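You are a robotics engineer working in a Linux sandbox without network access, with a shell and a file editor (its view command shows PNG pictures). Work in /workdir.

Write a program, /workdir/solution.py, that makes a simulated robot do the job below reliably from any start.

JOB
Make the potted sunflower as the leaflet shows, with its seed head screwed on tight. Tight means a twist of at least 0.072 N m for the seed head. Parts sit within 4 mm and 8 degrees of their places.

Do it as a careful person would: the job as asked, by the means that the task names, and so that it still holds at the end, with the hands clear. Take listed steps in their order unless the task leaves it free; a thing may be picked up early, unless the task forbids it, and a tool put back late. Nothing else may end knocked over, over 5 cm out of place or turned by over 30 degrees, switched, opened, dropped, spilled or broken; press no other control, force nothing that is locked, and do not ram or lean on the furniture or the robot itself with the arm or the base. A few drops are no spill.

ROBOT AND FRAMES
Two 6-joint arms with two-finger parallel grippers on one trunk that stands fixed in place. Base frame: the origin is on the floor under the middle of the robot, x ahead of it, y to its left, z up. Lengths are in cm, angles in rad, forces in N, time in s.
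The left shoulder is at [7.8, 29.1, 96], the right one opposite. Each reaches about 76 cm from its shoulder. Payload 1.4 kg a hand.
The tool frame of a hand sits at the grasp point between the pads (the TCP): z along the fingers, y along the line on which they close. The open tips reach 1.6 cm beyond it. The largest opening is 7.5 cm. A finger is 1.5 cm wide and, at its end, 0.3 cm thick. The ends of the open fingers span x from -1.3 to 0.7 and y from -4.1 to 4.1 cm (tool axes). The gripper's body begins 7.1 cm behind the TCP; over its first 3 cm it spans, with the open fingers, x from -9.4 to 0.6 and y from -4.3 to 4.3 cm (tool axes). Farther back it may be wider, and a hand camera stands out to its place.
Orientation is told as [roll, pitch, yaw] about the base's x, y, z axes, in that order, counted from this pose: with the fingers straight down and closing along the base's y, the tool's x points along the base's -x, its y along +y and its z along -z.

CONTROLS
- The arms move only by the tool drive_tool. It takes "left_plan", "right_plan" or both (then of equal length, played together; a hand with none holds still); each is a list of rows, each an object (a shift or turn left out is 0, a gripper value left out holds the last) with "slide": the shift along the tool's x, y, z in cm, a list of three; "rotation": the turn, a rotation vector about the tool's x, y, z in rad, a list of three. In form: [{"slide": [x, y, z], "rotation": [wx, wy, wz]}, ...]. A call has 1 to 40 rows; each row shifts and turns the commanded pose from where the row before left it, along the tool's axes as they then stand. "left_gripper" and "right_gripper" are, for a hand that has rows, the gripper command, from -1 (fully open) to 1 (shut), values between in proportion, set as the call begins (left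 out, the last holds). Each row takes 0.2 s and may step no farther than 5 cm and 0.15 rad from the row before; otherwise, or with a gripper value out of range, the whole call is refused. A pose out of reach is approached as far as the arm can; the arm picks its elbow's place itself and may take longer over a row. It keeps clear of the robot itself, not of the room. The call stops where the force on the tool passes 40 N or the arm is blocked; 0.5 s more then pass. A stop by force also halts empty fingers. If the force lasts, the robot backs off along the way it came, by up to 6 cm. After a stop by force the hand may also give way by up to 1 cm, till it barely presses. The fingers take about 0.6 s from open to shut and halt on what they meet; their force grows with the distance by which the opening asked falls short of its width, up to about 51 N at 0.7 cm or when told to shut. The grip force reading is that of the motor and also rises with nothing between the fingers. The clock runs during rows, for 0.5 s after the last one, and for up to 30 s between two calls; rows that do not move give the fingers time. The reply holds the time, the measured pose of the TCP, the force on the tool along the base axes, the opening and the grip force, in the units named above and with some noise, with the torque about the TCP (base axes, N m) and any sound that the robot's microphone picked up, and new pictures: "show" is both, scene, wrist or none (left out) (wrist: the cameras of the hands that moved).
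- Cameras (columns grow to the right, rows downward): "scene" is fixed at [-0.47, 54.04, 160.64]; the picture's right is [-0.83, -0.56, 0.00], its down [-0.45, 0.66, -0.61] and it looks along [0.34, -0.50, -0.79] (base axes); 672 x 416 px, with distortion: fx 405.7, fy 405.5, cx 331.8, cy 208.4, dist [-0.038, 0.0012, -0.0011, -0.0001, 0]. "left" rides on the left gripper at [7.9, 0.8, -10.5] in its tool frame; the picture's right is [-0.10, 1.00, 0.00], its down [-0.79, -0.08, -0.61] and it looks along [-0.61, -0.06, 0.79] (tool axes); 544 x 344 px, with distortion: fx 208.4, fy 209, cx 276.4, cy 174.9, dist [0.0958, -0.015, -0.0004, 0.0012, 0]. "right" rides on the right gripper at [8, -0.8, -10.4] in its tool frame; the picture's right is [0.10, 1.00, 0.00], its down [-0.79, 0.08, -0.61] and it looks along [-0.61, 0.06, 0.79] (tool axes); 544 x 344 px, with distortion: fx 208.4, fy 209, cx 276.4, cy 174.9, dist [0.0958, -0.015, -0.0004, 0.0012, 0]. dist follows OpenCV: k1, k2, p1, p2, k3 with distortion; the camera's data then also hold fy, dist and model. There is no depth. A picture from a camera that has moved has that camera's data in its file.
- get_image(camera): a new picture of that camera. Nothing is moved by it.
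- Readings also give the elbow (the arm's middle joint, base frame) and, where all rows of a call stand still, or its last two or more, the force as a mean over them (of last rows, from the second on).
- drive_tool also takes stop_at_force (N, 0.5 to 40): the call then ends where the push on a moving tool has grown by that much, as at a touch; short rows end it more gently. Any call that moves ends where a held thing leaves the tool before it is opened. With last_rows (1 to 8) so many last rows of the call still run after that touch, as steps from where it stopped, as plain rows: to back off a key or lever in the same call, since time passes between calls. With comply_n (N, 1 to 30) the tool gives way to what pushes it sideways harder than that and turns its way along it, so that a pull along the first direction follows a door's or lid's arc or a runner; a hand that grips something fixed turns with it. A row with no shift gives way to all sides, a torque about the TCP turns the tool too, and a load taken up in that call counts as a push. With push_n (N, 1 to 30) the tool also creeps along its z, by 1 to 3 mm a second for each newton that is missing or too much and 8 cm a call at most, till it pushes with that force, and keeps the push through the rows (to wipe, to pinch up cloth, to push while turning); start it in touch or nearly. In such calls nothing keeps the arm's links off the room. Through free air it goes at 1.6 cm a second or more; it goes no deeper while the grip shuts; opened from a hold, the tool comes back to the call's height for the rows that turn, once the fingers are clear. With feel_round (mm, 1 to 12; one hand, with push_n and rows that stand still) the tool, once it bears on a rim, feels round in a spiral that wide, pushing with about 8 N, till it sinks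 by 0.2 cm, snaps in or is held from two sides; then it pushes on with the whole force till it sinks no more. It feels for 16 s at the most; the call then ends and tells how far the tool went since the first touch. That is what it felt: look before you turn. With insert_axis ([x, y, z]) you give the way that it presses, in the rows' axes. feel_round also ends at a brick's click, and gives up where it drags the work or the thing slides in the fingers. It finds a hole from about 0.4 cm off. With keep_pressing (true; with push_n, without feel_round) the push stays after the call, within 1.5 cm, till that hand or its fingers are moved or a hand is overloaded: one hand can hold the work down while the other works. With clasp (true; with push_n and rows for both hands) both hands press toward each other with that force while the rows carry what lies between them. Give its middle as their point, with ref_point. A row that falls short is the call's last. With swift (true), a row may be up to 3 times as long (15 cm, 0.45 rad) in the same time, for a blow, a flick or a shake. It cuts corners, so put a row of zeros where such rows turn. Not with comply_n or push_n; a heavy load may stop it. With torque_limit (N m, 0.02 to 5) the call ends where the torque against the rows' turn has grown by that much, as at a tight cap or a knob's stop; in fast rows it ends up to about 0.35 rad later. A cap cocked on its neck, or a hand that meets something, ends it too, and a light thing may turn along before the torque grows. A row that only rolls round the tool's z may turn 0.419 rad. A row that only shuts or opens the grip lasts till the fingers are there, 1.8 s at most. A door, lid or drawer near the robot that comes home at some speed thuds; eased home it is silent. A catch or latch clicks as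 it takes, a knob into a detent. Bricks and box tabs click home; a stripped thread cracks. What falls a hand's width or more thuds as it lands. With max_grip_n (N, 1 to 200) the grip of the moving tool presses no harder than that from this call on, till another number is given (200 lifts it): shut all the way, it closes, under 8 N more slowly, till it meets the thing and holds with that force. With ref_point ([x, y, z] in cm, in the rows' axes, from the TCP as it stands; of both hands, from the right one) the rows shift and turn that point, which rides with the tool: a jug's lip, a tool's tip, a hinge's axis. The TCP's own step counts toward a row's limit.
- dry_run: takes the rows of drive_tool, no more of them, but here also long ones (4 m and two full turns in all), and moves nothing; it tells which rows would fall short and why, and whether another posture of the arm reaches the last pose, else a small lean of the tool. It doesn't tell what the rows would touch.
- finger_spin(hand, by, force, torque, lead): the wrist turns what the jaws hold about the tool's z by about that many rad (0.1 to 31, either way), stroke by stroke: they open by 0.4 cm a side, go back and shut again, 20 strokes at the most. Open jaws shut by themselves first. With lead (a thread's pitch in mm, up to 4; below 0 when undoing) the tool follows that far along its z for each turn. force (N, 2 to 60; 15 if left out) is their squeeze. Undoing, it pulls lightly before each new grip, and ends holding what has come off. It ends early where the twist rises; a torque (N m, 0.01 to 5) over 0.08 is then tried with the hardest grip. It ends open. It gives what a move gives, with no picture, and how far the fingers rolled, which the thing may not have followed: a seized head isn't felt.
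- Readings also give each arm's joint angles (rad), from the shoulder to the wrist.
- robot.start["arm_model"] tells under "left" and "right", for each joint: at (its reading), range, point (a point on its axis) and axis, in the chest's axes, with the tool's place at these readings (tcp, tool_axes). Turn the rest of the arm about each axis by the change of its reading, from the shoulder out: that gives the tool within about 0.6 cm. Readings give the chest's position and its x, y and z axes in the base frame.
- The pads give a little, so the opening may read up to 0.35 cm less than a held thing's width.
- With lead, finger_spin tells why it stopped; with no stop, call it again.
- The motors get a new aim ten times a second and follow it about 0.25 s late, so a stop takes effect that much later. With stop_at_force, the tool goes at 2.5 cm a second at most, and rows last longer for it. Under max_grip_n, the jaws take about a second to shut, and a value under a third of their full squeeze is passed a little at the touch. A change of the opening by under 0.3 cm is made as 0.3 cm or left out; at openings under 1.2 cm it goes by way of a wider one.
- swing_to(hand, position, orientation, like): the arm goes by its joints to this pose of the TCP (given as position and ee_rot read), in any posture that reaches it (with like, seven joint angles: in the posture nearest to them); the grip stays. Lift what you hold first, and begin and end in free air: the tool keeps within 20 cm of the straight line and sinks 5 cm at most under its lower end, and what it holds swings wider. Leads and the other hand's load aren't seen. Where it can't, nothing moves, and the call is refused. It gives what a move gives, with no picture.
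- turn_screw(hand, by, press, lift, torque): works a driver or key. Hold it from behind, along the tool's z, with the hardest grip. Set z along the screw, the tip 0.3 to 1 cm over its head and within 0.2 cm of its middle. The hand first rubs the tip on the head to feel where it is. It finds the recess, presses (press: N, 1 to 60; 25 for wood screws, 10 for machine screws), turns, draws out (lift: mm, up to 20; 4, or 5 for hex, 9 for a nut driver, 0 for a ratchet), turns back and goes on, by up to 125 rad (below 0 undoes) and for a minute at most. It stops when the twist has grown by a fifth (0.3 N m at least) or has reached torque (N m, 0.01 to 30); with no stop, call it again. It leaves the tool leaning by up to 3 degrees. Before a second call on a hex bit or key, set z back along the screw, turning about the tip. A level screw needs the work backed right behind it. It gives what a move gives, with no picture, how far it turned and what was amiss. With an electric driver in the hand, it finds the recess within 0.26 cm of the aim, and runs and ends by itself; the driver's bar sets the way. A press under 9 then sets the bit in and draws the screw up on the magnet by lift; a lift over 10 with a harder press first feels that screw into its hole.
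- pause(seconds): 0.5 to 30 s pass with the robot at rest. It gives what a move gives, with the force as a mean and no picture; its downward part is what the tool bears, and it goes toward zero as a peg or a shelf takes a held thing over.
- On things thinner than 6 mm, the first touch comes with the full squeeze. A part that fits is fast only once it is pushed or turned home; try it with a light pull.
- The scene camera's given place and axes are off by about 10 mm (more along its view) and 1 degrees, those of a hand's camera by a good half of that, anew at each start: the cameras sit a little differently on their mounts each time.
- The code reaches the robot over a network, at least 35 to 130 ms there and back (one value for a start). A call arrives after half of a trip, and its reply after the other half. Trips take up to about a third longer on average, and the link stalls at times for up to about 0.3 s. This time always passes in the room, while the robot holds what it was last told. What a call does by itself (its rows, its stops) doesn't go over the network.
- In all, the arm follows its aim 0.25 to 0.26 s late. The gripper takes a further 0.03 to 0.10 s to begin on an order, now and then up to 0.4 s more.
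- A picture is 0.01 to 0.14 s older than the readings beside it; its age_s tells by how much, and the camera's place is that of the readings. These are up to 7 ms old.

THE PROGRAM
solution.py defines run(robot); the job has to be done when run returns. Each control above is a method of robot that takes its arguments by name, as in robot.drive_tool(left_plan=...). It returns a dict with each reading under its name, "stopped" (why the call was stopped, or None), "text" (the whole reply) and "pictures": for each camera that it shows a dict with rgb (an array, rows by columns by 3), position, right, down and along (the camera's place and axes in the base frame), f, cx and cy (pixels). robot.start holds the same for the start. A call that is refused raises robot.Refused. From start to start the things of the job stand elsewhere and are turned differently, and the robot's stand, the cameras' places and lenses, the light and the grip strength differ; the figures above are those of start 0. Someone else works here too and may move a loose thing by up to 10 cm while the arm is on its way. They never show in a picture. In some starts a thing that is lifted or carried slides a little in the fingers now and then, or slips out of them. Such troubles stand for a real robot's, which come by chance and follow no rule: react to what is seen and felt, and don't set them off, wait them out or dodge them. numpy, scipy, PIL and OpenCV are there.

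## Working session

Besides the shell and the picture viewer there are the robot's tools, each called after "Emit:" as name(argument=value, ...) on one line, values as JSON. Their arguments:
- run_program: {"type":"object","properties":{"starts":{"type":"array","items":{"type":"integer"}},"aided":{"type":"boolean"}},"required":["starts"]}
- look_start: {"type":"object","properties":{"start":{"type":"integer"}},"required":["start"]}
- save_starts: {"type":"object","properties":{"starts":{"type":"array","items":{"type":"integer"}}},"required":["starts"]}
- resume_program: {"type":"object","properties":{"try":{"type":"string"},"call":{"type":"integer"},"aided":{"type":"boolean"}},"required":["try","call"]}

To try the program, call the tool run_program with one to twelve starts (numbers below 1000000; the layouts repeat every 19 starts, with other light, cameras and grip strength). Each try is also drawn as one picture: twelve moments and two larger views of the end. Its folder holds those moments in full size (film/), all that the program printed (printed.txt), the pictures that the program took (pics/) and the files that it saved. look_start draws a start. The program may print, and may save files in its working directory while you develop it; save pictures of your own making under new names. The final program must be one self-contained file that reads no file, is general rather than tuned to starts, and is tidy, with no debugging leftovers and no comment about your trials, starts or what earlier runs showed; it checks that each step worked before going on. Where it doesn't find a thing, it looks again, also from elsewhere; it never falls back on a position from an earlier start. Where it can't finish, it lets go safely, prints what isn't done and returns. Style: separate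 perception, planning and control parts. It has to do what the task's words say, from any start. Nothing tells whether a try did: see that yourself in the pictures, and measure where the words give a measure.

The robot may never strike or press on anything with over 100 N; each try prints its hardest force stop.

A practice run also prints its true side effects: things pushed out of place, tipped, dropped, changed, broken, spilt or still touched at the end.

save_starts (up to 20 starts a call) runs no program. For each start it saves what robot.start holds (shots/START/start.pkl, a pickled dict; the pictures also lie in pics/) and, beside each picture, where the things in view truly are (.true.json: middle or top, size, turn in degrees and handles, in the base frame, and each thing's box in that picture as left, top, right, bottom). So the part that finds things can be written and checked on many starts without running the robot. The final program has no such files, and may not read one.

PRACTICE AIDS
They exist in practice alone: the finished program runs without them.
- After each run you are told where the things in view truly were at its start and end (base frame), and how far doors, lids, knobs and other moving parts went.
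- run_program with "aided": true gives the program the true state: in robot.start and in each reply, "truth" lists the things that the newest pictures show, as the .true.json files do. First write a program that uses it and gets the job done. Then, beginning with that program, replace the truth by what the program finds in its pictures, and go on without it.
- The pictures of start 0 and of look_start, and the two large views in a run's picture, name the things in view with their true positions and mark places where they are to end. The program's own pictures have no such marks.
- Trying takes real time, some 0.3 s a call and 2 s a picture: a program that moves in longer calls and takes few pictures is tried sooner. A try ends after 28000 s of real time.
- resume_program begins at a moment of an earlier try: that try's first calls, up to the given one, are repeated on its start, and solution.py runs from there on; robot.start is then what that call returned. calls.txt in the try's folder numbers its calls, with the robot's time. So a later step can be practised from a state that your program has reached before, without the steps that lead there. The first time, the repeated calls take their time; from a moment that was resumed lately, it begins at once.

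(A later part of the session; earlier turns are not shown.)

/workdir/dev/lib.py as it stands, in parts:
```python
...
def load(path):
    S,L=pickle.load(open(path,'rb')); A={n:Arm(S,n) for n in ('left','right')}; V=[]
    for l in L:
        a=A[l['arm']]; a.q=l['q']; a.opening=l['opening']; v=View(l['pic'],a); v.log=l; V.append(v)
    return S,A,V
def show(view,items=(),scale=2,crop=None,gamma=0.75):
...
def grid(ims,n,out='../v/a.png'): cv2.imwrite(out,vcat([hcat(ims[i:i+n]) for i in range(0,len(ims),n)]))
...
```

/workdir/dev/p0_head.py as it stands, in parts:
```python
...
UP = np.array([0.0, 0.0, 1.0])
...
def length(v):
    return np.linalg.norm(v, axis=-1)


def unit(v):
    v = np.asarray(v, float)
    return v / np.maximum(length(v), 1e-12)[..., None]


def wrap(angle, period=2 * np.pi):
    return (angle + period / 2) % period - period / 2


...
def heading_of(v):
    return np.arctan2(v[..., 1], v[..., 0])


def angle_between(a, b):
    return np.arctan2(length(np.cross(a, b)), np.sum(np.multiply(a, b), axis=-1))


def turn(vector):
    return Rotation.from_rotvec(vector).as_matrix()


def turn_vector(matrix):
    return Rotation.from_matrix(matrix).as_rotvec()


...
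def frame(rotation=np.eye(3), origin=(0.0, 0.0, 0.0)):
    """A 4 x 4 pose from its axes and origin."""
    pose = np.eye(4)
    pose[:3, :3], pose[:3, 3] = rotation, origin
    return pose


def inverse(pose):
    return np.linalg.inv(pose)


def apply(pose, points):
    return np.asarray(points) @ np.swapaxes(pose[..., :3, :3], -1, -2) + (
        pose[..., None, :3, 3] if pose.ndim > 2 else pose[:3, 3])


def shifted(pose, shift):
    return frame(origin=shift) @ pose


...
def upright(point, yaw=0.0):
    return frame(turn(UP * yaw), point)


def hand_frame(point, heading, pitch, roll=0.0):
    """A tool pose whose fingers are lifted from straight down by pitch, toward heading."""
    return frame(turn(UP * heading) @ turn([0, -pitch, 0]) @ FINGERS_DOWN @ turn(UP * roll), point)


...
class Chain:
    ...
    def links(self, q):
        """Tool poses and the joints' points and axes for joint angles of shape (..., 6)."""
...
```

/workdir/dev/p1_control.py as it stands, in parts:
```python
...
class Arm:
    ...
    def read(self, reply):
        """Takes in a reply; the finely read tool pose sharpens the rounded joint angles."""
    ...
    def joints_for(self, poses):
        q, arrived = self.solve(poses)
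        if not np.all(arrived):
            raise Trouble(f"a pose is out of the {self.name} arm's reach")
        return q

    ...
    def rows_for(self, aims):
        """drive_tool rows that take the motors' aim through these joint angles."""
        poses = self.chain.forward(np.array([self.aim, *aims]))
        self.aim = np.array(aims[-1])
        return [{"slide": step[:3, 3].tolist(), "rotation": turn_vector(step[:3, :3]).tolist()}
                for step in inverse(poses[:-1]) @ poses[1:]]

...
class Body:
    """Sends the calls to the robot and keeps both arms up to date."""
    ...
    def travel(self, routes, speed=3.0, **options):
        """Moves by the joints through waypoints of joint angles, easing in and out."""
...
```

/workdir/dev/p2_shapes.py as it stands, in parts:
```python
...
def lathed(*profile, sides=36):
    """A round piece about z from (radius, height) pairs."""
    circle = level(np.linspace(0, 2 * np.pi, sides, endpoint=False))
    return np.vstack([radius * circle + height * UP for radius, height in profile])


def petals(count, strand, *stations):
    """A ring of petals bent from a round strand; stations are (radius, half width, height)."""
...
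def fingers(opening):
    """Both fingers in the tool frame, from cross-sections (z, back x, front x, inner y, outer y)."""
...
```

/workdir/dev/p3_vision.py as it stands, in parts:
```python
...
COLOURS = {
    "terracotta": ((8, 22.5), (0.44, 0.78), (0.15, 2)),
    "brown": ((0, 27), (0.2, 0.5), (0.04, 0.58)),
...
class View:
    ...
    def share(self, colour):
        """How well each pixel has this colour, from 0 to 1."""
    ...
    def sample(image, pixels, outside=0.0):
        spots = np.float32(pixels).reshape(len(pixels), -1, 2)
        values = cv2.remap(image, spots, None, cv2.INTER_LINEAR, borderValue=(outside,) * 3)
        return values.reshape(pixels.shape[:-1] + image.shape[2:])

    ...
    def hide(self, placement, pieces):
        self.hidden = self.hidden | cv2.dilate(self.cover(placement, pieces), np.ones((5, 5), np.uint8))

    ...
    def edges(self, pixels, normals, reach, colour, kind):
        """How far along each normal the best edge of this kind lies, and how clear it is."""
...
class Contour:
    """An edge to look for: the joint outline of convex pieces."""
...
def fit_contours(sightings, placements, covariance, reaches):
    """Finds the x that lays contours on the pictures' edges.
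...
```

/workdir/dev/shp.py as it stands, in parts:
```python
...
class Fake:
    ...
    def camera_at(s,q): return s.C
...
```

View /workdir/v/a.png

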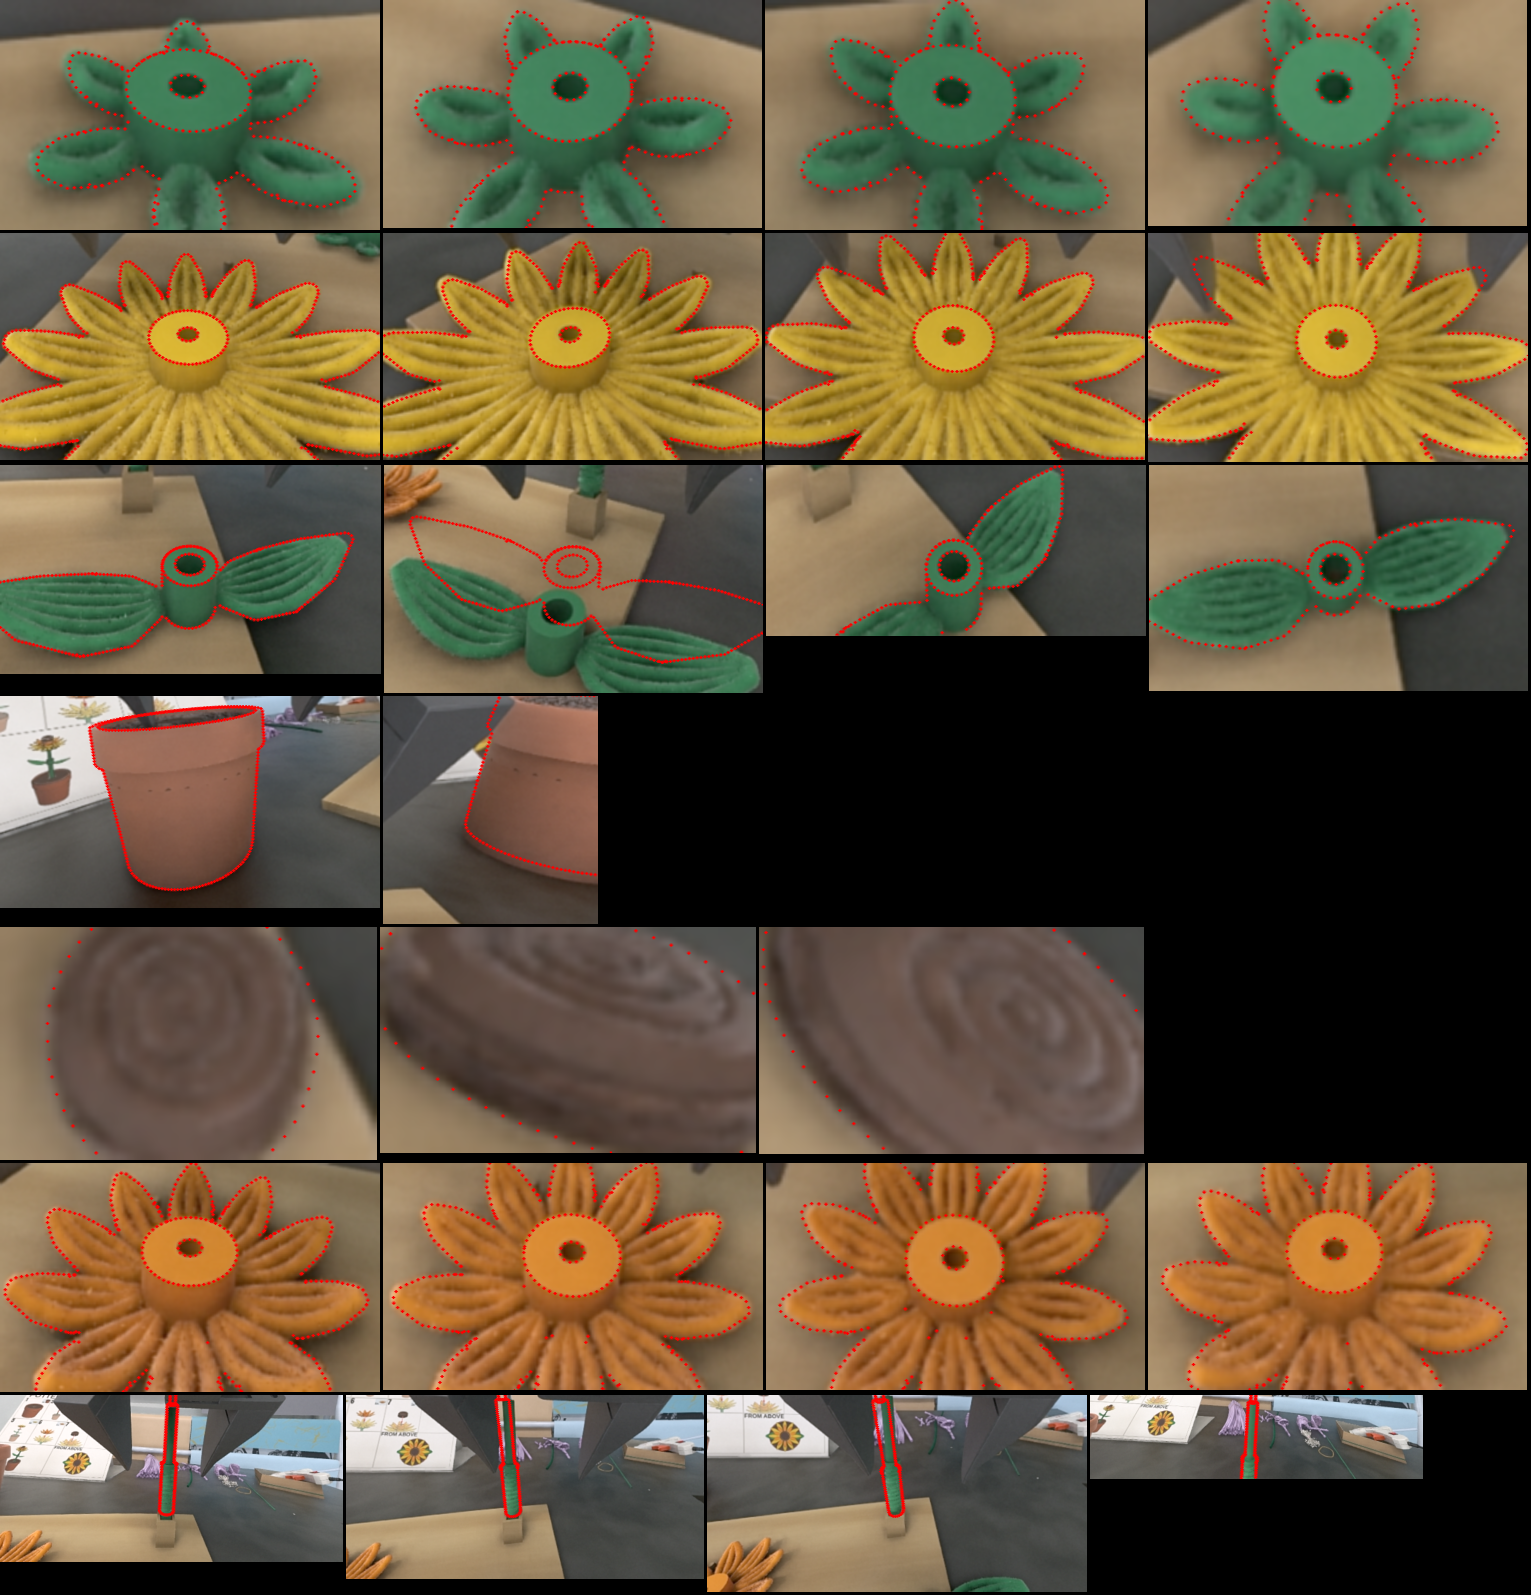

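```bash
cd /workdir/dev; cat > p4_scene.py <<'E'
TABLE = 75.0
BOARD_THICKNESS = 0.8
POT_HEIGHT = 8.8
STEM_FLANGE, STEM_SHOULDER, STEM_LENGTH = 8.35, 14.4, 19.6


@dataclass(eq=False)
class Kind:
    """What a thing looks like, in its own frame: z up from the middle of its underside."""
    name: str
    contours: list
    repeats: int          # how often its look repeats round z; 0 if it is round
    levels: tuple         # heights over the table at which its colour is looked for
    radius: float = 0.0   # of the part that is gripped
    height: float = 0.0   # of the part that is gripped

    @property
    def pieces(self):
        return self.contours[0].pieces


def hub_part(name, colour, radius, height, bore, count, strand, *stations):
    body = [lathed((radius, 0), (radius, height))] + petals(count, strand, *stations)
    contours = [Contour(body, colour), Contour([lathed((radius, height))], colour, "lighter", 8),
                Contour([lathed((bore, height))], colour, "darker", 4)]
    return Kind(name, contours, count, (1.4,), radius, height)


BOARD = Kind("board", [Contour([box((-13.5, 13.5), (-9.5, 9.5), (0, BOARD_THICKNESS))], "wood", worth=20)],
             2, (BOARD_THICKNESS,))
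POT = Kind("pot", [Contour([lathed((4.27, 0), (5.3, 6.7)), lathed((5.62, 6.7), (5.72, POT_HEIGHT))],
                           "terracotta")], 0, (3, 6))
STEM = Kind("stem", [Contour([lathed((0.76, 3), (0.76, STEM_FLANGE)),
                              lathed((0.52, STEM_FLANGE), (0.52, STEM_SHOULDER))], "green"),
                     Contour([lathed((0.27, STEM_SHOULDER), (0.27, STEM_LENGTH))], "green", "any", 4)],
            0, (5, 7, 9, 11, 13), 0.5, STEM_SHOULDER)
LEAVES = hub_part("leaf pair", "green", 1.08, 2.0, 0.59, 2, 0.22, (1.3, 0.3, 0.3), (2.3, 1.25, 0.33),
                  (3.8, 1.45, 0.6), (5.6, 1.0, 1.22), (7.05, 0, 2.0))
CALYX = hub_part("calyx", "green", 1.21, 1.2, 0.34, 6, 0.25, (1.3, 0.14, 0.25), (1.7, 0.31, 0.3),
                 (2.15, 0.34, 0.36), (2.6, 0.26, 0.47), (2.92, 0, 0.6))
LARGE_RING = hub_part("large petal ring", "yellow", 1.32, 1.5, 0.34, 12, 0.27, (1.5, 0.2, 0.25),
                      (2.8, 0.5, 0.3), (3.9, 0.6, 0.6), (5.0, 0.48, 0.97), (5.98, 0, 1.42))
SMALL_RING = hub_part("small petal ring", "orange", 1.31, 1.5, 0.33, 10, 0.25, (1.5, 0.11, 0.25),
                      (2.2, 0.44, 0.4), (3.05, 0.54, 0.68), (3.84, 0.37, 1.08), (4.33, 0, 1.42))
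SEED_HEAD = Kind("seed head", [Contour([lathed((1.87, 0), (2.02, 0.3), (2.02, 0.95), (1.75, 1.5),
                                               (1.0, 1.8), (0.3, 1.9))], "brown")], 0, (1.4,), 2.0, 1.2)


def nudged(pose, x):
    """pose shifted by x[:3] and turned by x[3:] about its own origin, along the base axes."""
    return frame(turn(x[3:6]) @ pose[:3, :3], pose[:3, 3] + x[:3])


def doubt(shift, lift, tilt, yaw):
    """The covariance of a pose from its standard errors."""
    return np.diag(np.square([shift, shift, lift, tilt, tilt, yaw]))


@dataclass
class Sighting:
    """Where a thing was seen, how surely, and what share of its visible outline matched."""
    pose: np.ndarray
    covariance: np.ndarray
    support: float = 0.0

    @property
    def point(self):
        return self.pose[:3, 3]

    @property
    def tilt(self):
        return angle_between(self.pose[:3, 2], UP)


def measure(kind, views, guess, covariance, reaches=(8, 5, 3, 2)):
    """Fits a thing's pose to pictures, starting from a guess with this covariance."""
    sightings = [(view, contour) for view in views for contour in kind.contours]
    cameras = np.array([inverse(view.camera) for view, _ in sightings])
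    x, covariance, matched = fit_contours(sightings, lambda x: cameras @ nudged(guess, x), covariance, reaches)
    outline = np.concatenate(matched[::len(kind.contours)])
    return Sighting(nudged(guess, x), covariance, outline.sum() / max(len(outline), 25))


def candidates(kind, views, count, cell=0.3):
    """The likeliest upright poses of a thing, from a map of its colour over the table."""
    xs, ys = np.arange(10, 78, cell), np.arange(-62, 62, cell)
    evidence = 0
    for height in kind.levels:
        points = np.stack(np.meshgrid(xs, ys, TABLE + height), -1)[:, :, 0]
        votes, weights = 0, 1e-6
        for view in views:
            local = apply(inverse(view.camera), points)
            pixels = view.pixels(local)
            weight = (view.sample(view.hidden, pixels, 255) < 128) * (local[..., 2] > 3) / length(local) ** 3
            votes = votes + weight * view.sample(view.share(kind.contours[0].colour), pixels)
            weights = weights + weight
        evidence = evidence + np.float32(votes / weights) / len(kind.levels)
    half = int((max(length(piece[:, :2]).max() for piece in kind.pieces) + 2) / cell)
    yaws = np.arange(0, 2 * np.pi / kind.repeats, 0.11) if kind.repeats else [0.0]
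    scores = []
    for yaw in yaws:
        inside = np.zeros((2 * half + 1,) * 2, np.uint8)
        for piece in kind.pieces:
            corners = np.int32(np.round(apply(upright(0.0, yaw), piece)[:, :2] / cell + half))
            cv2.fillConvexPoly(inside, cv2.convexHull(corners), 1)
        gap = cv2.distanceTransform(1 - inside, cv2.DIST_L2, 3) * cell
        border = (gap > 0.3) & (gap < 2)
        scores.append(cv2.filter2D(evidence, -1, np.float32(inside / inside.sum() - border / border.sum())))
    best, score = np.argmax(scores, 0), np.max(scores, 0)
    poses = []
    while len(poses) < count and score.max() > 0.12:
        row, column = np.unravel_index(np.argmax(score), score.shape)
        poses.append(upright([xs[column], ys[row], TABLE], yaws[best[row, column]]))
        cv2.circle(score, (int(column), int(row)), half + 3, 0.0, -1)
    return poses


def calibrate_fingers(arm, views):
    """Finds where the camera really sits from the outline of the fingers in its pictures."""
    given = inverse(arm.given_mount)
    shifts = np.stack(np.meshgrid(*[np.arange(-2.4, 2.5, 0.2)] * 3), -1).reshape(-1, 3)
    score = 0
    for view in views:
        view.hidden[:] = 0
        view.hide(given, [PALM])
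        points, _, normals = view.outline(given, fingers(view.opening))
        pixels, margin = view.pixels(apply(given, points[::3]) + shifts[:, None]), 3 * normals[::3]
        dark = view.share("dark")
        score = score + np.mean(view.sample(dark, pixels - margin) * (1 - view.sample(dark, pixels + margin)), 1)
    guess = shifted(given, shifts[np.argmax(score)])
    for view in views:
        view.hidden[:] = 0
        view.hide(guess, [PALM])
    sightings = [(view, Contour(fingers(view.opening), "dark")) for view in views]
    x, _, _ = fit_contours(sightings, lambda x: [nudged(guess, x)] * len(views), doubt(0.5, 0.5, 0.008, 0.008),
                           (5, 3, 2, 2))
    arm.grip = nudged(guess, x)
    arm.mount = inverse(arm.grip)
    for view in views:
        view.hidden[:] = 0
        view.hide(arm.grip, fingers(view.opening) + [PALM])


def calibrate_arms(arms, views):
    """Finds the joints' offsets that make all pictures agree on the two boards and the pot.

    Gives the boards' poses, or None if they and the pot were not clearly seen.
    """
    poses = candidates(BOARD, views, 2) + candidates(POT, views, 1)
    if len(poses) < 3:
        return None
    kinds, starts = (BOARD, BOARD, POT), [(arm.offsets, arm.mount) for arm in arms]
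    joints = [np.array([view.q for view in views if view.arm is arm]) for arm in arms]
    views = [view for arm in arms for view in views if view.arm is arm]

    def unpack(x):
        for arm, (offsets, mount), part in zip(arms, starts, x[:24].reshape(2, 12)):
            arm.offsets, arm.mount = offsets + part[:6], nudged(mount, part[6:])
        return np.array([nudged(pose, np.r_[dx, dy, 0, 0, 0, yaw])
                         for pose, (dx, dy, yaw) in zip(poses, x[24:].reshape(3, 3))])

    def placements(x):
        things = unpack(x)
        cameras = np.vstack([arm.camera_at(q) for arm, q in zip(arms, joints)])
        return (inverse(cameras)[:, None] @ things).reshape(-1, 4, 4)

    spread = ([0.015, 0.02, 0.03, 0.05, 0.04, 0.04] + [0.15] * 3 + [0.005] * 3) * 2 + [4, 4, 0.15] * 3
    x, _, matched = fit_contours([(view, kind.contours[0]) for view in views for kind in kinds], placements,
                                 np.diag(np.square(spread)), (30, 22, 15, 10, 6, 4, 3, 2))
    things = unpack(x)
    supports = [np.concatenate(matched[k::3]).mean() for k in range(3)]
    return things[:2], supports
E
sed -i 's/"terracotta": ((8, 22.5), (0.44, 0.78), (0.15, 2))/"terracotta": ((4, 23), (0.27, 0.8), (0.14, 2))/' p3_vision.py
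cat >> lib.py <<'E'
NAMES={'plaster-filled flower pot':POT,'sunflower stem':STEM,'leaf pair':LEAVES,'calyx':CALYX,'large petal ring':LARGE_RING,'small petal ring':SMALL_RING,'seed head':SEED_HEAD}
def truth(n):
    T={}
    for f in glob.glob(f'{_d}/../shots/{n%19}/pics/*.true.json'):
        for t in json.load(open(f))['things']: T[t['name']]=t
    return T
E
cat > cal.py <<'E'
from lib import *
import sys
ims=[]
for n in map(int,sys.argv[1:]):
    S,A,V=load(f'../runs/008_start{n}/log.pkl'); T=truth(n); t0=time.time()
    for a in A.values(): calibrate_fingers(a,[v for v in V if v.arm is a])
    V=V[:8]; t1=time.time()
    B,sup=calibrate_arms(list(A.values()),V); t2=time.time()
    print(n,np.round(sup,2),'t %.1f %.1f'%(t1-t0,t2-t1))
    for a in A.values(): M=a.mount@a.grip; print('  ',a.name,a.offsets,M[:3,3],turn_vector(M[:3,:3]))
    print('   boards',[(np.round(b[:2,3]-min((T[k]['centre'][:2] for k in ('petal board','stem board')),key=lambda c:length(c-b[:2,3])),2)) for b in B])
    items={id(v):[(v.outline(inverse(v.camera)@b,BOARD.pieces)[1],(0,0,255)) for b in B] for v in V}
    for name,k in NAMES.items():
        t=time.time(); c=candidates(k,V,3); r=[]
        for p in c:
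            p=shifted(p,[0,0,0 if k is POT else 0.8]); s=measure(k,V,p,doubt(1,0.01 if k in(POT,STEM) else .5,0.01 if k in(POT,STEM) else .2,.1)); r.append(s)
        if not r: print('   ',name,'none'); continue
        s=max(r,key=lambda s:s.support); tt=T[name]; cen=s.point+s.pose[:3,2]*tt['size'][2]/2
        print('    %-26s'%name,np.round([q.support for q in r],2),np.round(cen-tt['centre'],2),'tilt %.0f/%d'%(np.degrees(s.tilt),tt['tilt']),'%.1fs'%(time.time()-t))
        for v in V: items[id(v)].append((v.outline(inverse(v.camera)@s.pose,k.pieces)[1][::2],(255,0,255)))
    ims+=[show(v,items[id(v)],1,(0,0,544,260)) for v in V[:6]]
grid(ims[:12],3,'../v/a%s.png'%sys.argv[1])
E
export OMP_NUM_THREADS=1; (python cal.py 1 4 7 > o1.txt 2>&1 & python cal.py 10 11 13 > o2.txt 2>&1; wait); cat o1.txt o2.txt
```

```text
1 [0.71 0.59 0.71] t 1.4 1.8
   left [ 0.005  0.018 -0.024 -0.04  -0.002 -0.009] [ 0.106  0.049 -0.589] [ 0.007 -0.002 -0.001]
   right [-0.019  0.027 -0.028 -0.031 -0.034 -0.054] [ 0.369 -0.049 -0.698] [-0.005 -0.009 -0.   ]
   boards [array([ 1.23, -0.58]), array([ 1.61, -0.12])]
    plaster-filled flower pot  [0.74 0.07] [ 1.35 -0.47 -0.01] tilt 0/0 0.3s
    sunflower stem             [0.74 0.11 0.03] [ 1.3  -0.68 -0.  ] tilt 1/0 0.7s
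    leaf pair                  [0.6  0.12 0.28] [ 1.05 -0.54 -0.14] tilt 17/17 0.7s
    calyx                      [0.79 0.16 0.17] [ 1.34 -0.19 -0.12] tilt 19/21 0.8s
    large petal ring           [0.67] [ 1.61 -0.13 -0.25] tilt 1/0 0.6s
    small petal ring           [0.74 0.13] [ 1.16 -0.7  -0.07] tilt 0/0 0.9s
    seed head                  [0.83 0.54 0.25] [ 1.27 -0.34  0.02] tilt 17/21 0.3s
4 [0.8  0.65 0.83] t 1.4 2.0
   left [ 0.011  0.025 -0.018  0.     0.005 -0.017] [ 0.319  0.046 -0.634] [ 0.003 -0.004 -0.   ]
   right [ 0.008  0.02  -0.001  0.015  0.037  0.042] [ 0.035  0.021 -0.87 ] [-0.008 -0.005  0.001]
   boards [array([-0.59, -0.21]), array([-0.08, -0.08])]
    plaster-filled flower pot  [0.83 0.01] [-0.28 -0.07 -0.  ] tilt 1/0 0.3s
    sunflower stem             [0.75 0.14 0.09] [-0.41 -0.19 -0.  ] tilt 1/0 0.8s
    leaf pair                  [0.78 0.12 0.19] [-0.61  0.07  0.04] tilt 1/0 0.7s
    calyx                      [0.62 0.09 0.09] [-0.17 -0.1  -0.04] tilt 2/0 0.9s
    large petal ring           [0.8  0.18] [-0.07  0.02 -0.02] tilt 2/0 0.9s
    small petal ring           [0.78 0.22] [-0.56 -0.17 -0.01] tilt 1/0 0.9s
    seed head                  [0.87 0.4  0.08] [-0.1  -0.05  0.05] tilt 13/16 0.3s
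7 [0.62 0.83 0.81] t 1.3 1.8
   left [ 0.05  -0.004 -0.001 -0.009  0.045 -0.006] [ 0.456  0.283 -0.449] [ 0.004 -0.001 -0.004]
   right [-0.024  0.007  0.003  0.069  0.001  0.065] [ 0.44  -0.02  -0.551] [-0.001 -0.008  0.001]
   boards [array([-0.11, -0.79]), array([-2.07, -1.04])]
    plaster-filled flower pot  [0.8  0.06] [-0.96 -1.39 -0.  ] tilt 0/0 0.3s
    sunflower stem             [0.77 0.21 0.06] [-2.46 -1.18 -0.  ] tilt 0/0 0.8s
    leaf pair                  [0.89 0.22 0.37] [-2.45 -0.79 -0.11] tilt 2/0 0.7s
    calyx                      [0.77 0.15 0.27] [-0.52 -1.2  -0.03] tilt 2/0 0.8s
    large petal ring           [0.73] [ 0.23 -0.76  0.15] tilt 0/0 0.5s
    small petal ring           [0.81 0.03] [-1.63 -0.79  0.06] tilt 1/0 0.9s
    seed head                  [0.76 0.25 0.42] [-0.74 -0.53  0.  ] tilt 16/19 0.3s
10 [0.68 0.84 0.64] t 1.4 2.0
   left [ 0.001 -0.003 -0.005  0.043  0.03   0.   ] [ 0.513  0.1   -0.39 ] [ 0.005 -0.006 -0.002]
   right [ 0.011  0.017 -0.005  0.025  0.008  0.004] [ 0.294 -0.202 -0.646] [-0.009 -0.002  0.003]
   boards [array([-1.06,  0.07]), array([-1.26,  0.58])]
    plaster-filled flower pot  [0.65 0.06] [-1.06  0.33 -0.  ] tilt 0/0 0.3s
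    sunflower stem             [0.84 0.3  0.16] [-0.8  -0.01 -0.  ] tilt 0/0 0.8s
    leaf pair                  [0.79 0.19 0.24] [-1.    0.17 -0.08] tilt 3/0 0.8s
    calyx                      [0.67 0.45 0.36] [-1.14  0.42 -0.09] tilt 1/0 0.9s
    large petal ring           [0.67] [-1.51  0.52  0.19] tilt 14/13 0.6s
    small petal ring           [0.73] [-0.97  0.09 -0.11] tilt 16/16 0.6s
    seed head                  [0.78 0.32 0.09] [-1.28  0.56  0.14] tilt 12/0 0.3s
11 [0.87 0.32 0.75] t 1.3 1.9
   left [-0.014 -0.008  0.06   0.034  0.063  0.012] [ 0.13   0.164 -0.565] [ 0.001  0.    -0.002]
   right [ 0.052 -0.033  0.03  -0.061 -0.002  0.007] [ 0.229  0.121 -0.319] [-0.004 -0.001 -0.001]
   boards [array([0.82, 1.27]), array([ 2.76, -1.9 ])]
    plaster-filled flower pot  [0.76 0.03] [-0.53  1.94 -0.01] tilt 0/0 0.3s
    sunflower stem             [0.59 0.42 0.24] [ 1.48  1.14 -0.  ] tilt 1/0 0.8s
    leaf pair                  [0.91 0.12 0.14] [ 1.11  1.07 -0.02] tilt 1/0 0.7s
    calyx                      [0.78 0.28 0.66] [-1.07  1.51 -0.31] tilt 2/0 0.9s
    large petal ring           [0.72 0.18] [-2.03  1.16 -0.  ] tilt 3/0 0.9s
    small petal ring           [0.84 0.11] [ 0.68  1.31 -0.01] tilt 2/0 0.9s
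    seed head                  [0.71 0.29 0.12] [-1.84  1.78 -0.41] tilt 26/0 0.3s
13 [0.79 0.66 0.7 ] t 1.3 1.8
   left [ 0.001  0.006 -0.019  0.029  0.014  0.009] [ 0.683  0.043 -0.314] [ 0.004  0.003 -0.001]
   right [-0.02   0.037 -0.033  0.036 -0.032  0.013] [ 0.3    0.139 -0.637] [-0.01  -0.005 -0.   ]
   boards [array([-0.89,  0.34]), array([-0.71, -0.02])]
    plaster-filled flower pot  [0.7  0.06] [-0.75  0.2  -0.  ] tilt 0/0 0.3s
    sunflower stem             [0.65 0.06 0.04] [-0.68  0.2  -0.  ] tilt 2/0 0.8s
    leaf pair                  [0.74 0.13 0.3 ] [-0.73  0.14  0.13] tilt 2/0 0.7s
    calyx                      [0.78 0.25 0.19] [-0.99  0.27  0.22] tilt 13/17 0.9s
    large petal ring           [0.78] [-1.18  0.33  0.43] tilt 2/0 0.5s
    small petal ring           [0.75 0.17 0.05] [-0.6  -0.07 -0.06] tilt 2/0 1.2s
    seed head                  [0.77 0.31 0.22] [-0.76  0.32 -0.26] tilt 11/0 0.3s
```

View /workdir/v/a10.png

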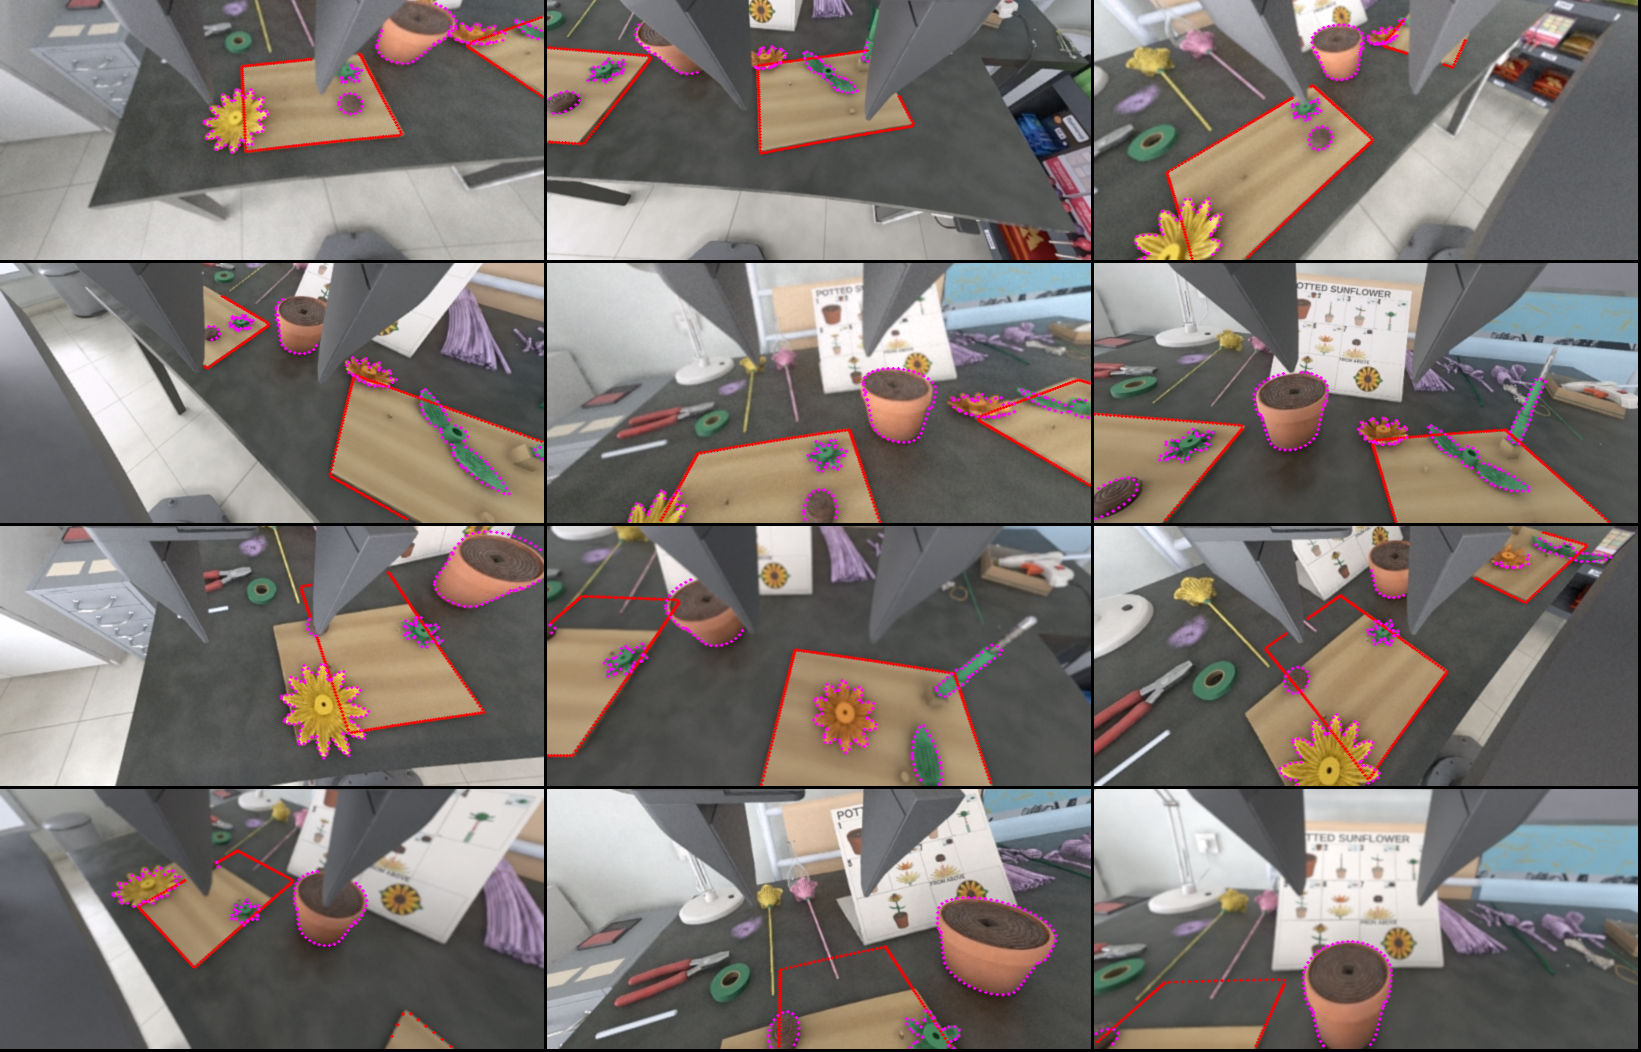

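```bash
cd /workdir/dev; cat > cal2.py <<'E'
from lib import *
import sys
D=[]
for n in (1,4,7,10,11,13):
    S,A,V=load(f'../runs/008_start{n}/log.pkl'); T=truth(n); arms=list(A.values())
    for a in arms: calibrate_fingers(a,[v for v in V if v.arm is a])
    V=V[:8]; B,sup=calibrate_arms(arms,V)
    for a in arms: a.mount=inverse(a.grip)
    B,sup=calibrate_arms(arms,V); print(n,sup)
    P=measure(POT,V,candidates(POT,V,1)[0],doubt(1,.01,.001,.001)).pose
    things=[]
    for b in B:
        t=min((T[k] for k in ('petal board','stem board')),key=lambda t:length(t['centre'][:2]-b[:2,3])); y=heading_of(b[:3,0])
        things.append((BOARD,b,np.r_[t['centre'][:2],y+wrap(np.radians(t['yaw'])-y,np.pi)]))
    things.append((POT,P,np.r_[T['plaster-filled flower pot']['centre'][:2],0]))
    M=[]
    for v in V:
        for j,(k,p,t) in enumerate(things):
            pl=inverse(v.camera)@p; X,px,nr=v.outline(pl,k.pieces)
            if len(X)<5: continue
            o,w=v.edges(px,nr,3,k.contours[0].colour,'outline'); g=w>.8
            if g.sum()>3: M.append((v,j,X[g][::3],nr[g][::3],(np.sum(px*nr,1)+o)[g][::3]))
    for v in V: v.rgb=v.shares=v.hidden=v.log=None
    D.append((n,arms,things,M))
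pickle.dump(D,open('cal2.pkl','wb'))
E
python cal2.py
cat > cal3.py <<'E'
from lib import *
D=pickle.load(open('cal2.pkl','rb'))
def lever(a,q):
    T,P,Ax=a.chain.links(q); tq=lambda j,p: np.cross(p-P[j],-UP)@Ax[j]/30
    com=T[:3,3]-9*T[:3,2]-4*T[:3,0]
    return np.array([tq(1,com)+0.7*tq(1,P[2])+0.7*tq(1,P[3]),tq(2,com)+0.7*tq(2,P[3]),tq(3,com),tq(4,com)])
def solve(use):
    sg=np.r_[[.02]*4,[.5]*3,[.3]*2,[.5],[.02],[.5]*2,[1]]*np.array([('sag' in use)]*4+[('tool' in use)]*3+[('board' in use)]*2+[('z' in use)]+[('f' in use)]+[('link' in use)]*2+[('edge' in use)])+1e-6
    ng=len(sg); sl=np.r_[([.03]*6+[.05]*3+[.005]*3)*2,[.04,.04,.006]*3]
    def res1(g,x,d):
        n,arms,things,M=d; r=[x/sl]; C={}
        for v,j,X,nr,t in M:
            k=arms.index(v.arm); a=v.arm; o=x[12*k:12*k+12]
            if id(v) not in C:
                q=v.q+o[:6]; q[1:5]+=g[:4]*lever(a,v.q); T,P,_=a.chain.links(q)
                T=shifted(T,g[11]*unit(P[2]-P[1])+g[12]*unit(P[3]-P[2]))
                C[id(v)]=inverse(T@nudged(inverse(a.grip),o[6:]+np.r_[g[4:7],0,0,0]))
            tt=things[j][2]+x[24+3*j:27+3*j]; X=X*([1+g[7]/27,1+g[8]/19,1] if j<2 else 1)
            L=apply(C[id(v)]@upright([tt[0],tt[1],75+g[9]],tt[2]),X)*[1+g[10],1+g[10],1]
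            e=np.sum(v.pixels(L)*nr,1)-t+g[13]; r.append(np.sign(e)*np.sqrt(np.log1p((e/0.7)**2))*0.7)
        return np.concatenate(r)
    g=np.zeros(ng); X=[np.r_[d[1][0].offsets,[0]*6,d[1][1].offsets,[0]*15] for d in D]
    for it in range(14):
        H=np.diag(1/sg**2); b=g/sg**2; st=[]; cost=0
        for x,d in zip(X,D):
            r=res1(g,x,d); cost+=r@r
            Jg=np.array([(res1(g+1e-6*e,x,d)-r)/1e-6 if s>1e-5 else 0*r for e,s in zip(np.eye(ng),sg)]).T; Jx=np.array([(res1(g,x+1e-6*e,d)-r)/1e-6 for e in np.eye(33)]).T
            w=np.r_[np.ones(33),np.exp(np.minimum((r[33:]/.7)**2,8)*0.5)][:,None]
            Hi=np.linalg.inv(Jx.T@(w*Jx)); B=Jg.T@(w*Jx); H+=Jg.T@(w*Jg)-B@Hi@B.T; b+=Jg.T@r-B@Hi@(Jx.T@r); st.append((Hi,B,Jx.T@r))
        dg=-np.linalg.solve(H,b); g=g+dg
        X=[x-Hi@(bx+B.T@dg) for x,(Hi,B,bx) in zip(X,st)]
    X=np.array(X); O=X[:,:24].reshape(-1,12)
    print(use,'cost %.0f'%cost,g,'\n   off mean',O[:,:6].mean(0),'sd',O[:,:6].std(0),'rot',O[:,9:].mean(0),flush=True)
import sys
solve(sys.argv[1].split(','))
E
time (echo none sag tool board,edge z link sag,tool,board,z,f,link,edge f | xargs -n1 -P2 python cal3.py)
```

```text
1 [np.float32(0.7086483), np.float32(0.59539074), np.float32(0.705983)]
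4 [np.float32(0.798037), np.float32(0.65389824), np.float32(0.83058447)]
7 [np.float32(0.6208923), np.float32(0.8284173), np.float64(0.8048304612248827)]
10 [np.float32(0.6835393), np.float32(0.8425271), np.float32(0.6503906)]
11 [np.float64(0.8711206538389342), np.float32(0.74580866), np.float32(0.66491485)]
13 [np.float32(0.7882569), np.float32(0.6555004), np.float32(0.6951571)]
['none'] cost 2223 [0. 0. 0. 0. 0. 0. 0. 0. 0. 0. 0. 0. 0. 0.] 
   off mean [ 0.002  0.009 -0.017  0.019  0.007  0.   ] sd [0.014 0.03  0.033 0.048 0.029 0.022] rot [-0.002 -0.001  0.   ]
['sag'] cost 1814 [ 0.017 -0.015  0.06   0.077  0.     0.     0.     0.     0.     0.     0.     0.     0.     0.   ] 
   off mean [ 0.003 -0.012 -0.011  0.03   0.012  0.004] sd [0.011 0.028 0.03  0.045 0.028 0.022] rot [-0.001 -0.     0.001]
['tool'] cost 1803 [ 0.     0.     0.     0.    -0.054  0.379 -0.747  0.     0.     0.     0.     0.     0.     0.   ] 
   off mean [-0.001  0.019 -0.008  0.002  0.009  0.001] sd [0.011 0.026 0.029 0.044 0.028 0.024] rot [-0.003  0.001  0.001]
['board', 'edge'] cost 2157 [ 0.     0.     0.     0.     0.     0.     0.    -0.016  0.105  0.     0.     0.     0.    -0.521] 
   off mean [ 0.003  0.014 -0.019  0.018  0.007  0.   ] sd [0.013 0.031 0.033 0.047 0.03  0.021] rot [-0.002 -0.002 -0.   ]
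['z'] cost 2192 [ 0.     0.     0.     0.     0.     0.     0.     0.     0.    -0.927  0.     0.     0.     0.   ] 
   off mean [ 0.003  0.013  0.011 -0.011  0.008  0.001] sd [0.014 0.03  0.034 0.048 0.028 0.022] rot [-0.    -0.001  0.   ]
['link'] cost 2019 [0.    0.    0.    0.    0.    0.    0.    0.    0.    0.    0.    1.464 0.718 0.   ] 
   off mean [ 0.001 -0.004  0.043 -0.022  0.005  0.001] sd [0.013 0.028 0.03  0.045 0.027 0.022] rot [0.003 0.    0.001]
['f'] cost 1862 [ 0.    0.    0.    0.    0.    0.    0.    0.    0.    0.   -0.02  0.    0.    0.  ] 
   off mean [ 0.     0.023 -0.019  0.01   0.009  0.004] sd [0.012 0.025 0.027 0.041 0.027 0.025] rot [-0.006  0.     0.001]
['sag', 'tool', 'board', 'z', 'f', 'link', 'edge'] cost 1712 [ 0.022 -0.011  0.029  0.016 -0.009 -0.013 -0.371  0.002  0.116  0.273 -0.003  0.698 -0.112 -0.397] 
   off mean [ 0.001 -0.003 -0.003  0.003  0.013  0.004] sd [0.012 0.029 0.03  0.045 0.029 0.023] rot [-0.002  0.     0.   ]
real	1m9.156s
user	2m13.673s
sys	0m0.411s
```

```bash
cd /workdir; tail -8 runs/008_start1/printed.txt; cat > dev/t_creep.py <<'E'
def run(robot):
    import pickle
    b=Body(robot); a=b.right; L=[]
    g=hand_frame([40,-5,103],0.6,0.5); b.travel({a:[a.joints_for(g)]})
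    def step(d,rest):
        rep=robot.drive_tool(right_plan=a.rows_for([a.aim+d]*(1+rest))); a.read(rep); L.append((a.aim.copy(),a.q.copy(),rest))
    L.append((a.aim.copy(),a.q.copy(),0))
    one=np.ones(6)
    for rest in (0,2):
        step(0.05*one,rest); step(0*one,rest)
        for i in range(12): step(0.001*one,rest)
        for i in range(22): step(-0.0025*one,rest)
        for i in range(22): step(0.0025*one,rest)
        step(-0.06*one,rest); step(0*one,rest)
    pickle.dump(L,open('log.pkl','wb'))
E
cat dev/p0_head.py dev/p1_control.py dev/p3_vision.py dev/t_creep.py > solution.py
```

```text
right [ 0.08 -0.12  0.15] [-0.003  0.004 -0.006  0.006 -0.004 -0.005]
[0.118 0.109 0.101 0.136 0.147 0.237]
[0.303 0.172 0.04  0.152 0.054 0.141]
[0.078 0.111 0.192 0.327 0.083 0.275]
[0.141 0.175 0.11  0.132 0.13  0.181]
[0.388 0.08  0.092 0.142 0.039 0.101]
[0.203 0.252 0.25  0.018 0.352 0.219]
[-0.1  -0.12 -0.14][-0.02 -0.    0.07][0.08 0.04 0.18][ 0.13 -0.08 -0.16][0.04 0.   0.05][-0.12  0.13 -0.08][-0.03  0.03 -0.1 ][-0.06  0.13  0.02][-0.01 -0.16 -0.06][-0.    0.19  0.09]
```

Emit:
run_program(starts=[1])

```text
start 1: the program crashed; ended at 51 s after 60 calls; force stops 0; side effects: none; picture: runs/009_start1/film.png
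truly, at the start (base frame, cm): plaster-filled flower pot middle [55.5, 7.5, 79.4], turned 14.0 degrees; sunflower stem middle [54.0, -25.0, 85.6], turned -87.0 degrees; leaf pair middle [39.2, -27.2, 76.7], turned -59.0 degrees; calyx middle [37.2, 34.0, 76.2], turned 30.0 degrees; large petal ring middle [50.3, 32.1, 76.7], turned 103.0 degrees; small petal ring middle [53.9, -18.3, 76.6], turned 0.0 degrees; seed head middle [37.2, 18.7, 76.6], turned -43.0 degrees; glue gun plug middle [35.8, -50.0, 60.0], turned -90.0 degrees; petal board middle [47.2, 30.5, 75.7], turned -90.0 degrees; stem board middle [49.1, -16.3, 76.7], turned -87.0 degrees
truly, at the end (base frame, cm): plaster-filled flower pot middle [55.5, 7.5, 79.4], turned 14.0 degrees; sunflower stem middle [54.0, -25.0, 85.6], turned -87.0 degrees; leaf pair middle [39.2, -27.2, 76.7], turned -59.0 degrees; calyx middle [37.2, 34.0, 76.2], turned 30.0 degrees; large petal ring middle [50.3, 32.1, 76.7], turned 103.0 degrees; small petal ring middle [53.9, -18.3, 76.6], turned 0.0 degrees; seed head middle [37.2, 18.7, 76.6], turned -43.0 degrees; stem board middle [49.1, -16.3, 76.7], turned -87.0 degrees; petal board middle [47.2, 30.5, 75.7], turned -90.0 degrees
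Traceback (most recent call last):
  File "solution.py", line 504, in run
    step(-0.06*one,rest); step(0*one,rest)
    ~~~~^^^^^^^^^^^^^^^^
  File "solution.py", line 496, in step
    rep=robot.drive_tool(right_plan=a.rows_for([a.aim+d]*(1+rest))); a.read(rep); L.append((a.aim.copy(),a.q.copy(),rest))
Refused: row 1 steps farther than a row can; nothing moved
```

```bash
cd /workdir; sed -i 's/step(0.05\*one,rest); step(0\*one,rest)/step(0.025*one,rest); step(0.025*one,rest); step(0*one,rest)/; s/step(-0.06\*one,rest); step(0\*one,rest)/step(-0.03*one,rest); step(-0.03*one,rest); step(0*one,rest)/' dev/t_creep.py; cat dev/p0_head.py dev/p1_control.py dev/p3_vision.py dev/t_creep.py > solution.py
```

```text
(no output)
```

Emit:
run_program(starts=[1], aided=true)

```text
start 1: the program ran to its end; ended at 126 s after 125 calls; force stops 0; side effects: none; picture: runs/010_start1/film.png
truly, at the start (base frame, cm): plaster-filled flower pot middle [55.5, 7.5, 79.4], turned 14.0 degrees; sunflower stem middle [54.0, -25.0, 85.6], turned -87.0 degrees; leaf pair middle [39.2, -27.2, 76.7], turned -59.0 degrees; calyx middle [37.2, 34.0, 76.2], turned 30.0 degrees; large petal ring middle [50.3, 32.1, 76.7], turned 103.0 degrees; small petal ring middle [53.9, -18.3, 76.6], turned 0.0 degrees; seed head middle [37.2, 18.7, 76.6], turned -43.0 degrees; glue gun plug middle [35.8, -50.0, 60.0], turned -90.0 degrees; petal board middle [47.2, 30.5, 75.7], turned -90.0 degrees; stem board middle [49.1, -16.3, 76.7], turned -87.0 degrees
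truly, at the end (base frame, cm): plaster-filled flower pot middle [55.5, 7.5, 79.4], turned 14.0 degrees; sunflower stem middle [54.0, -25.0, 85.6], turned -87.0 degrees; leaf pair middle [39.2, -27.2, 76.7], turned -59.0 degrees; calyx middle [37.2, 34.0, 76.2], turned 30.0 degrees; large petal ring middle [50.3, 32.1, 76.7], turned 103.0 degrees; small petal ring middle [53.9, -18.3, 76.6], turned 0.0 degrees; seed head middle [37.2, 18.7, 76.6], turned -43.0 degrees; stem board middle [49.1, -16.3, 76.7], turned -87.0 degrees; petal board middle [47.2, 30.5, 75.7], turned -90.0 degrees
```

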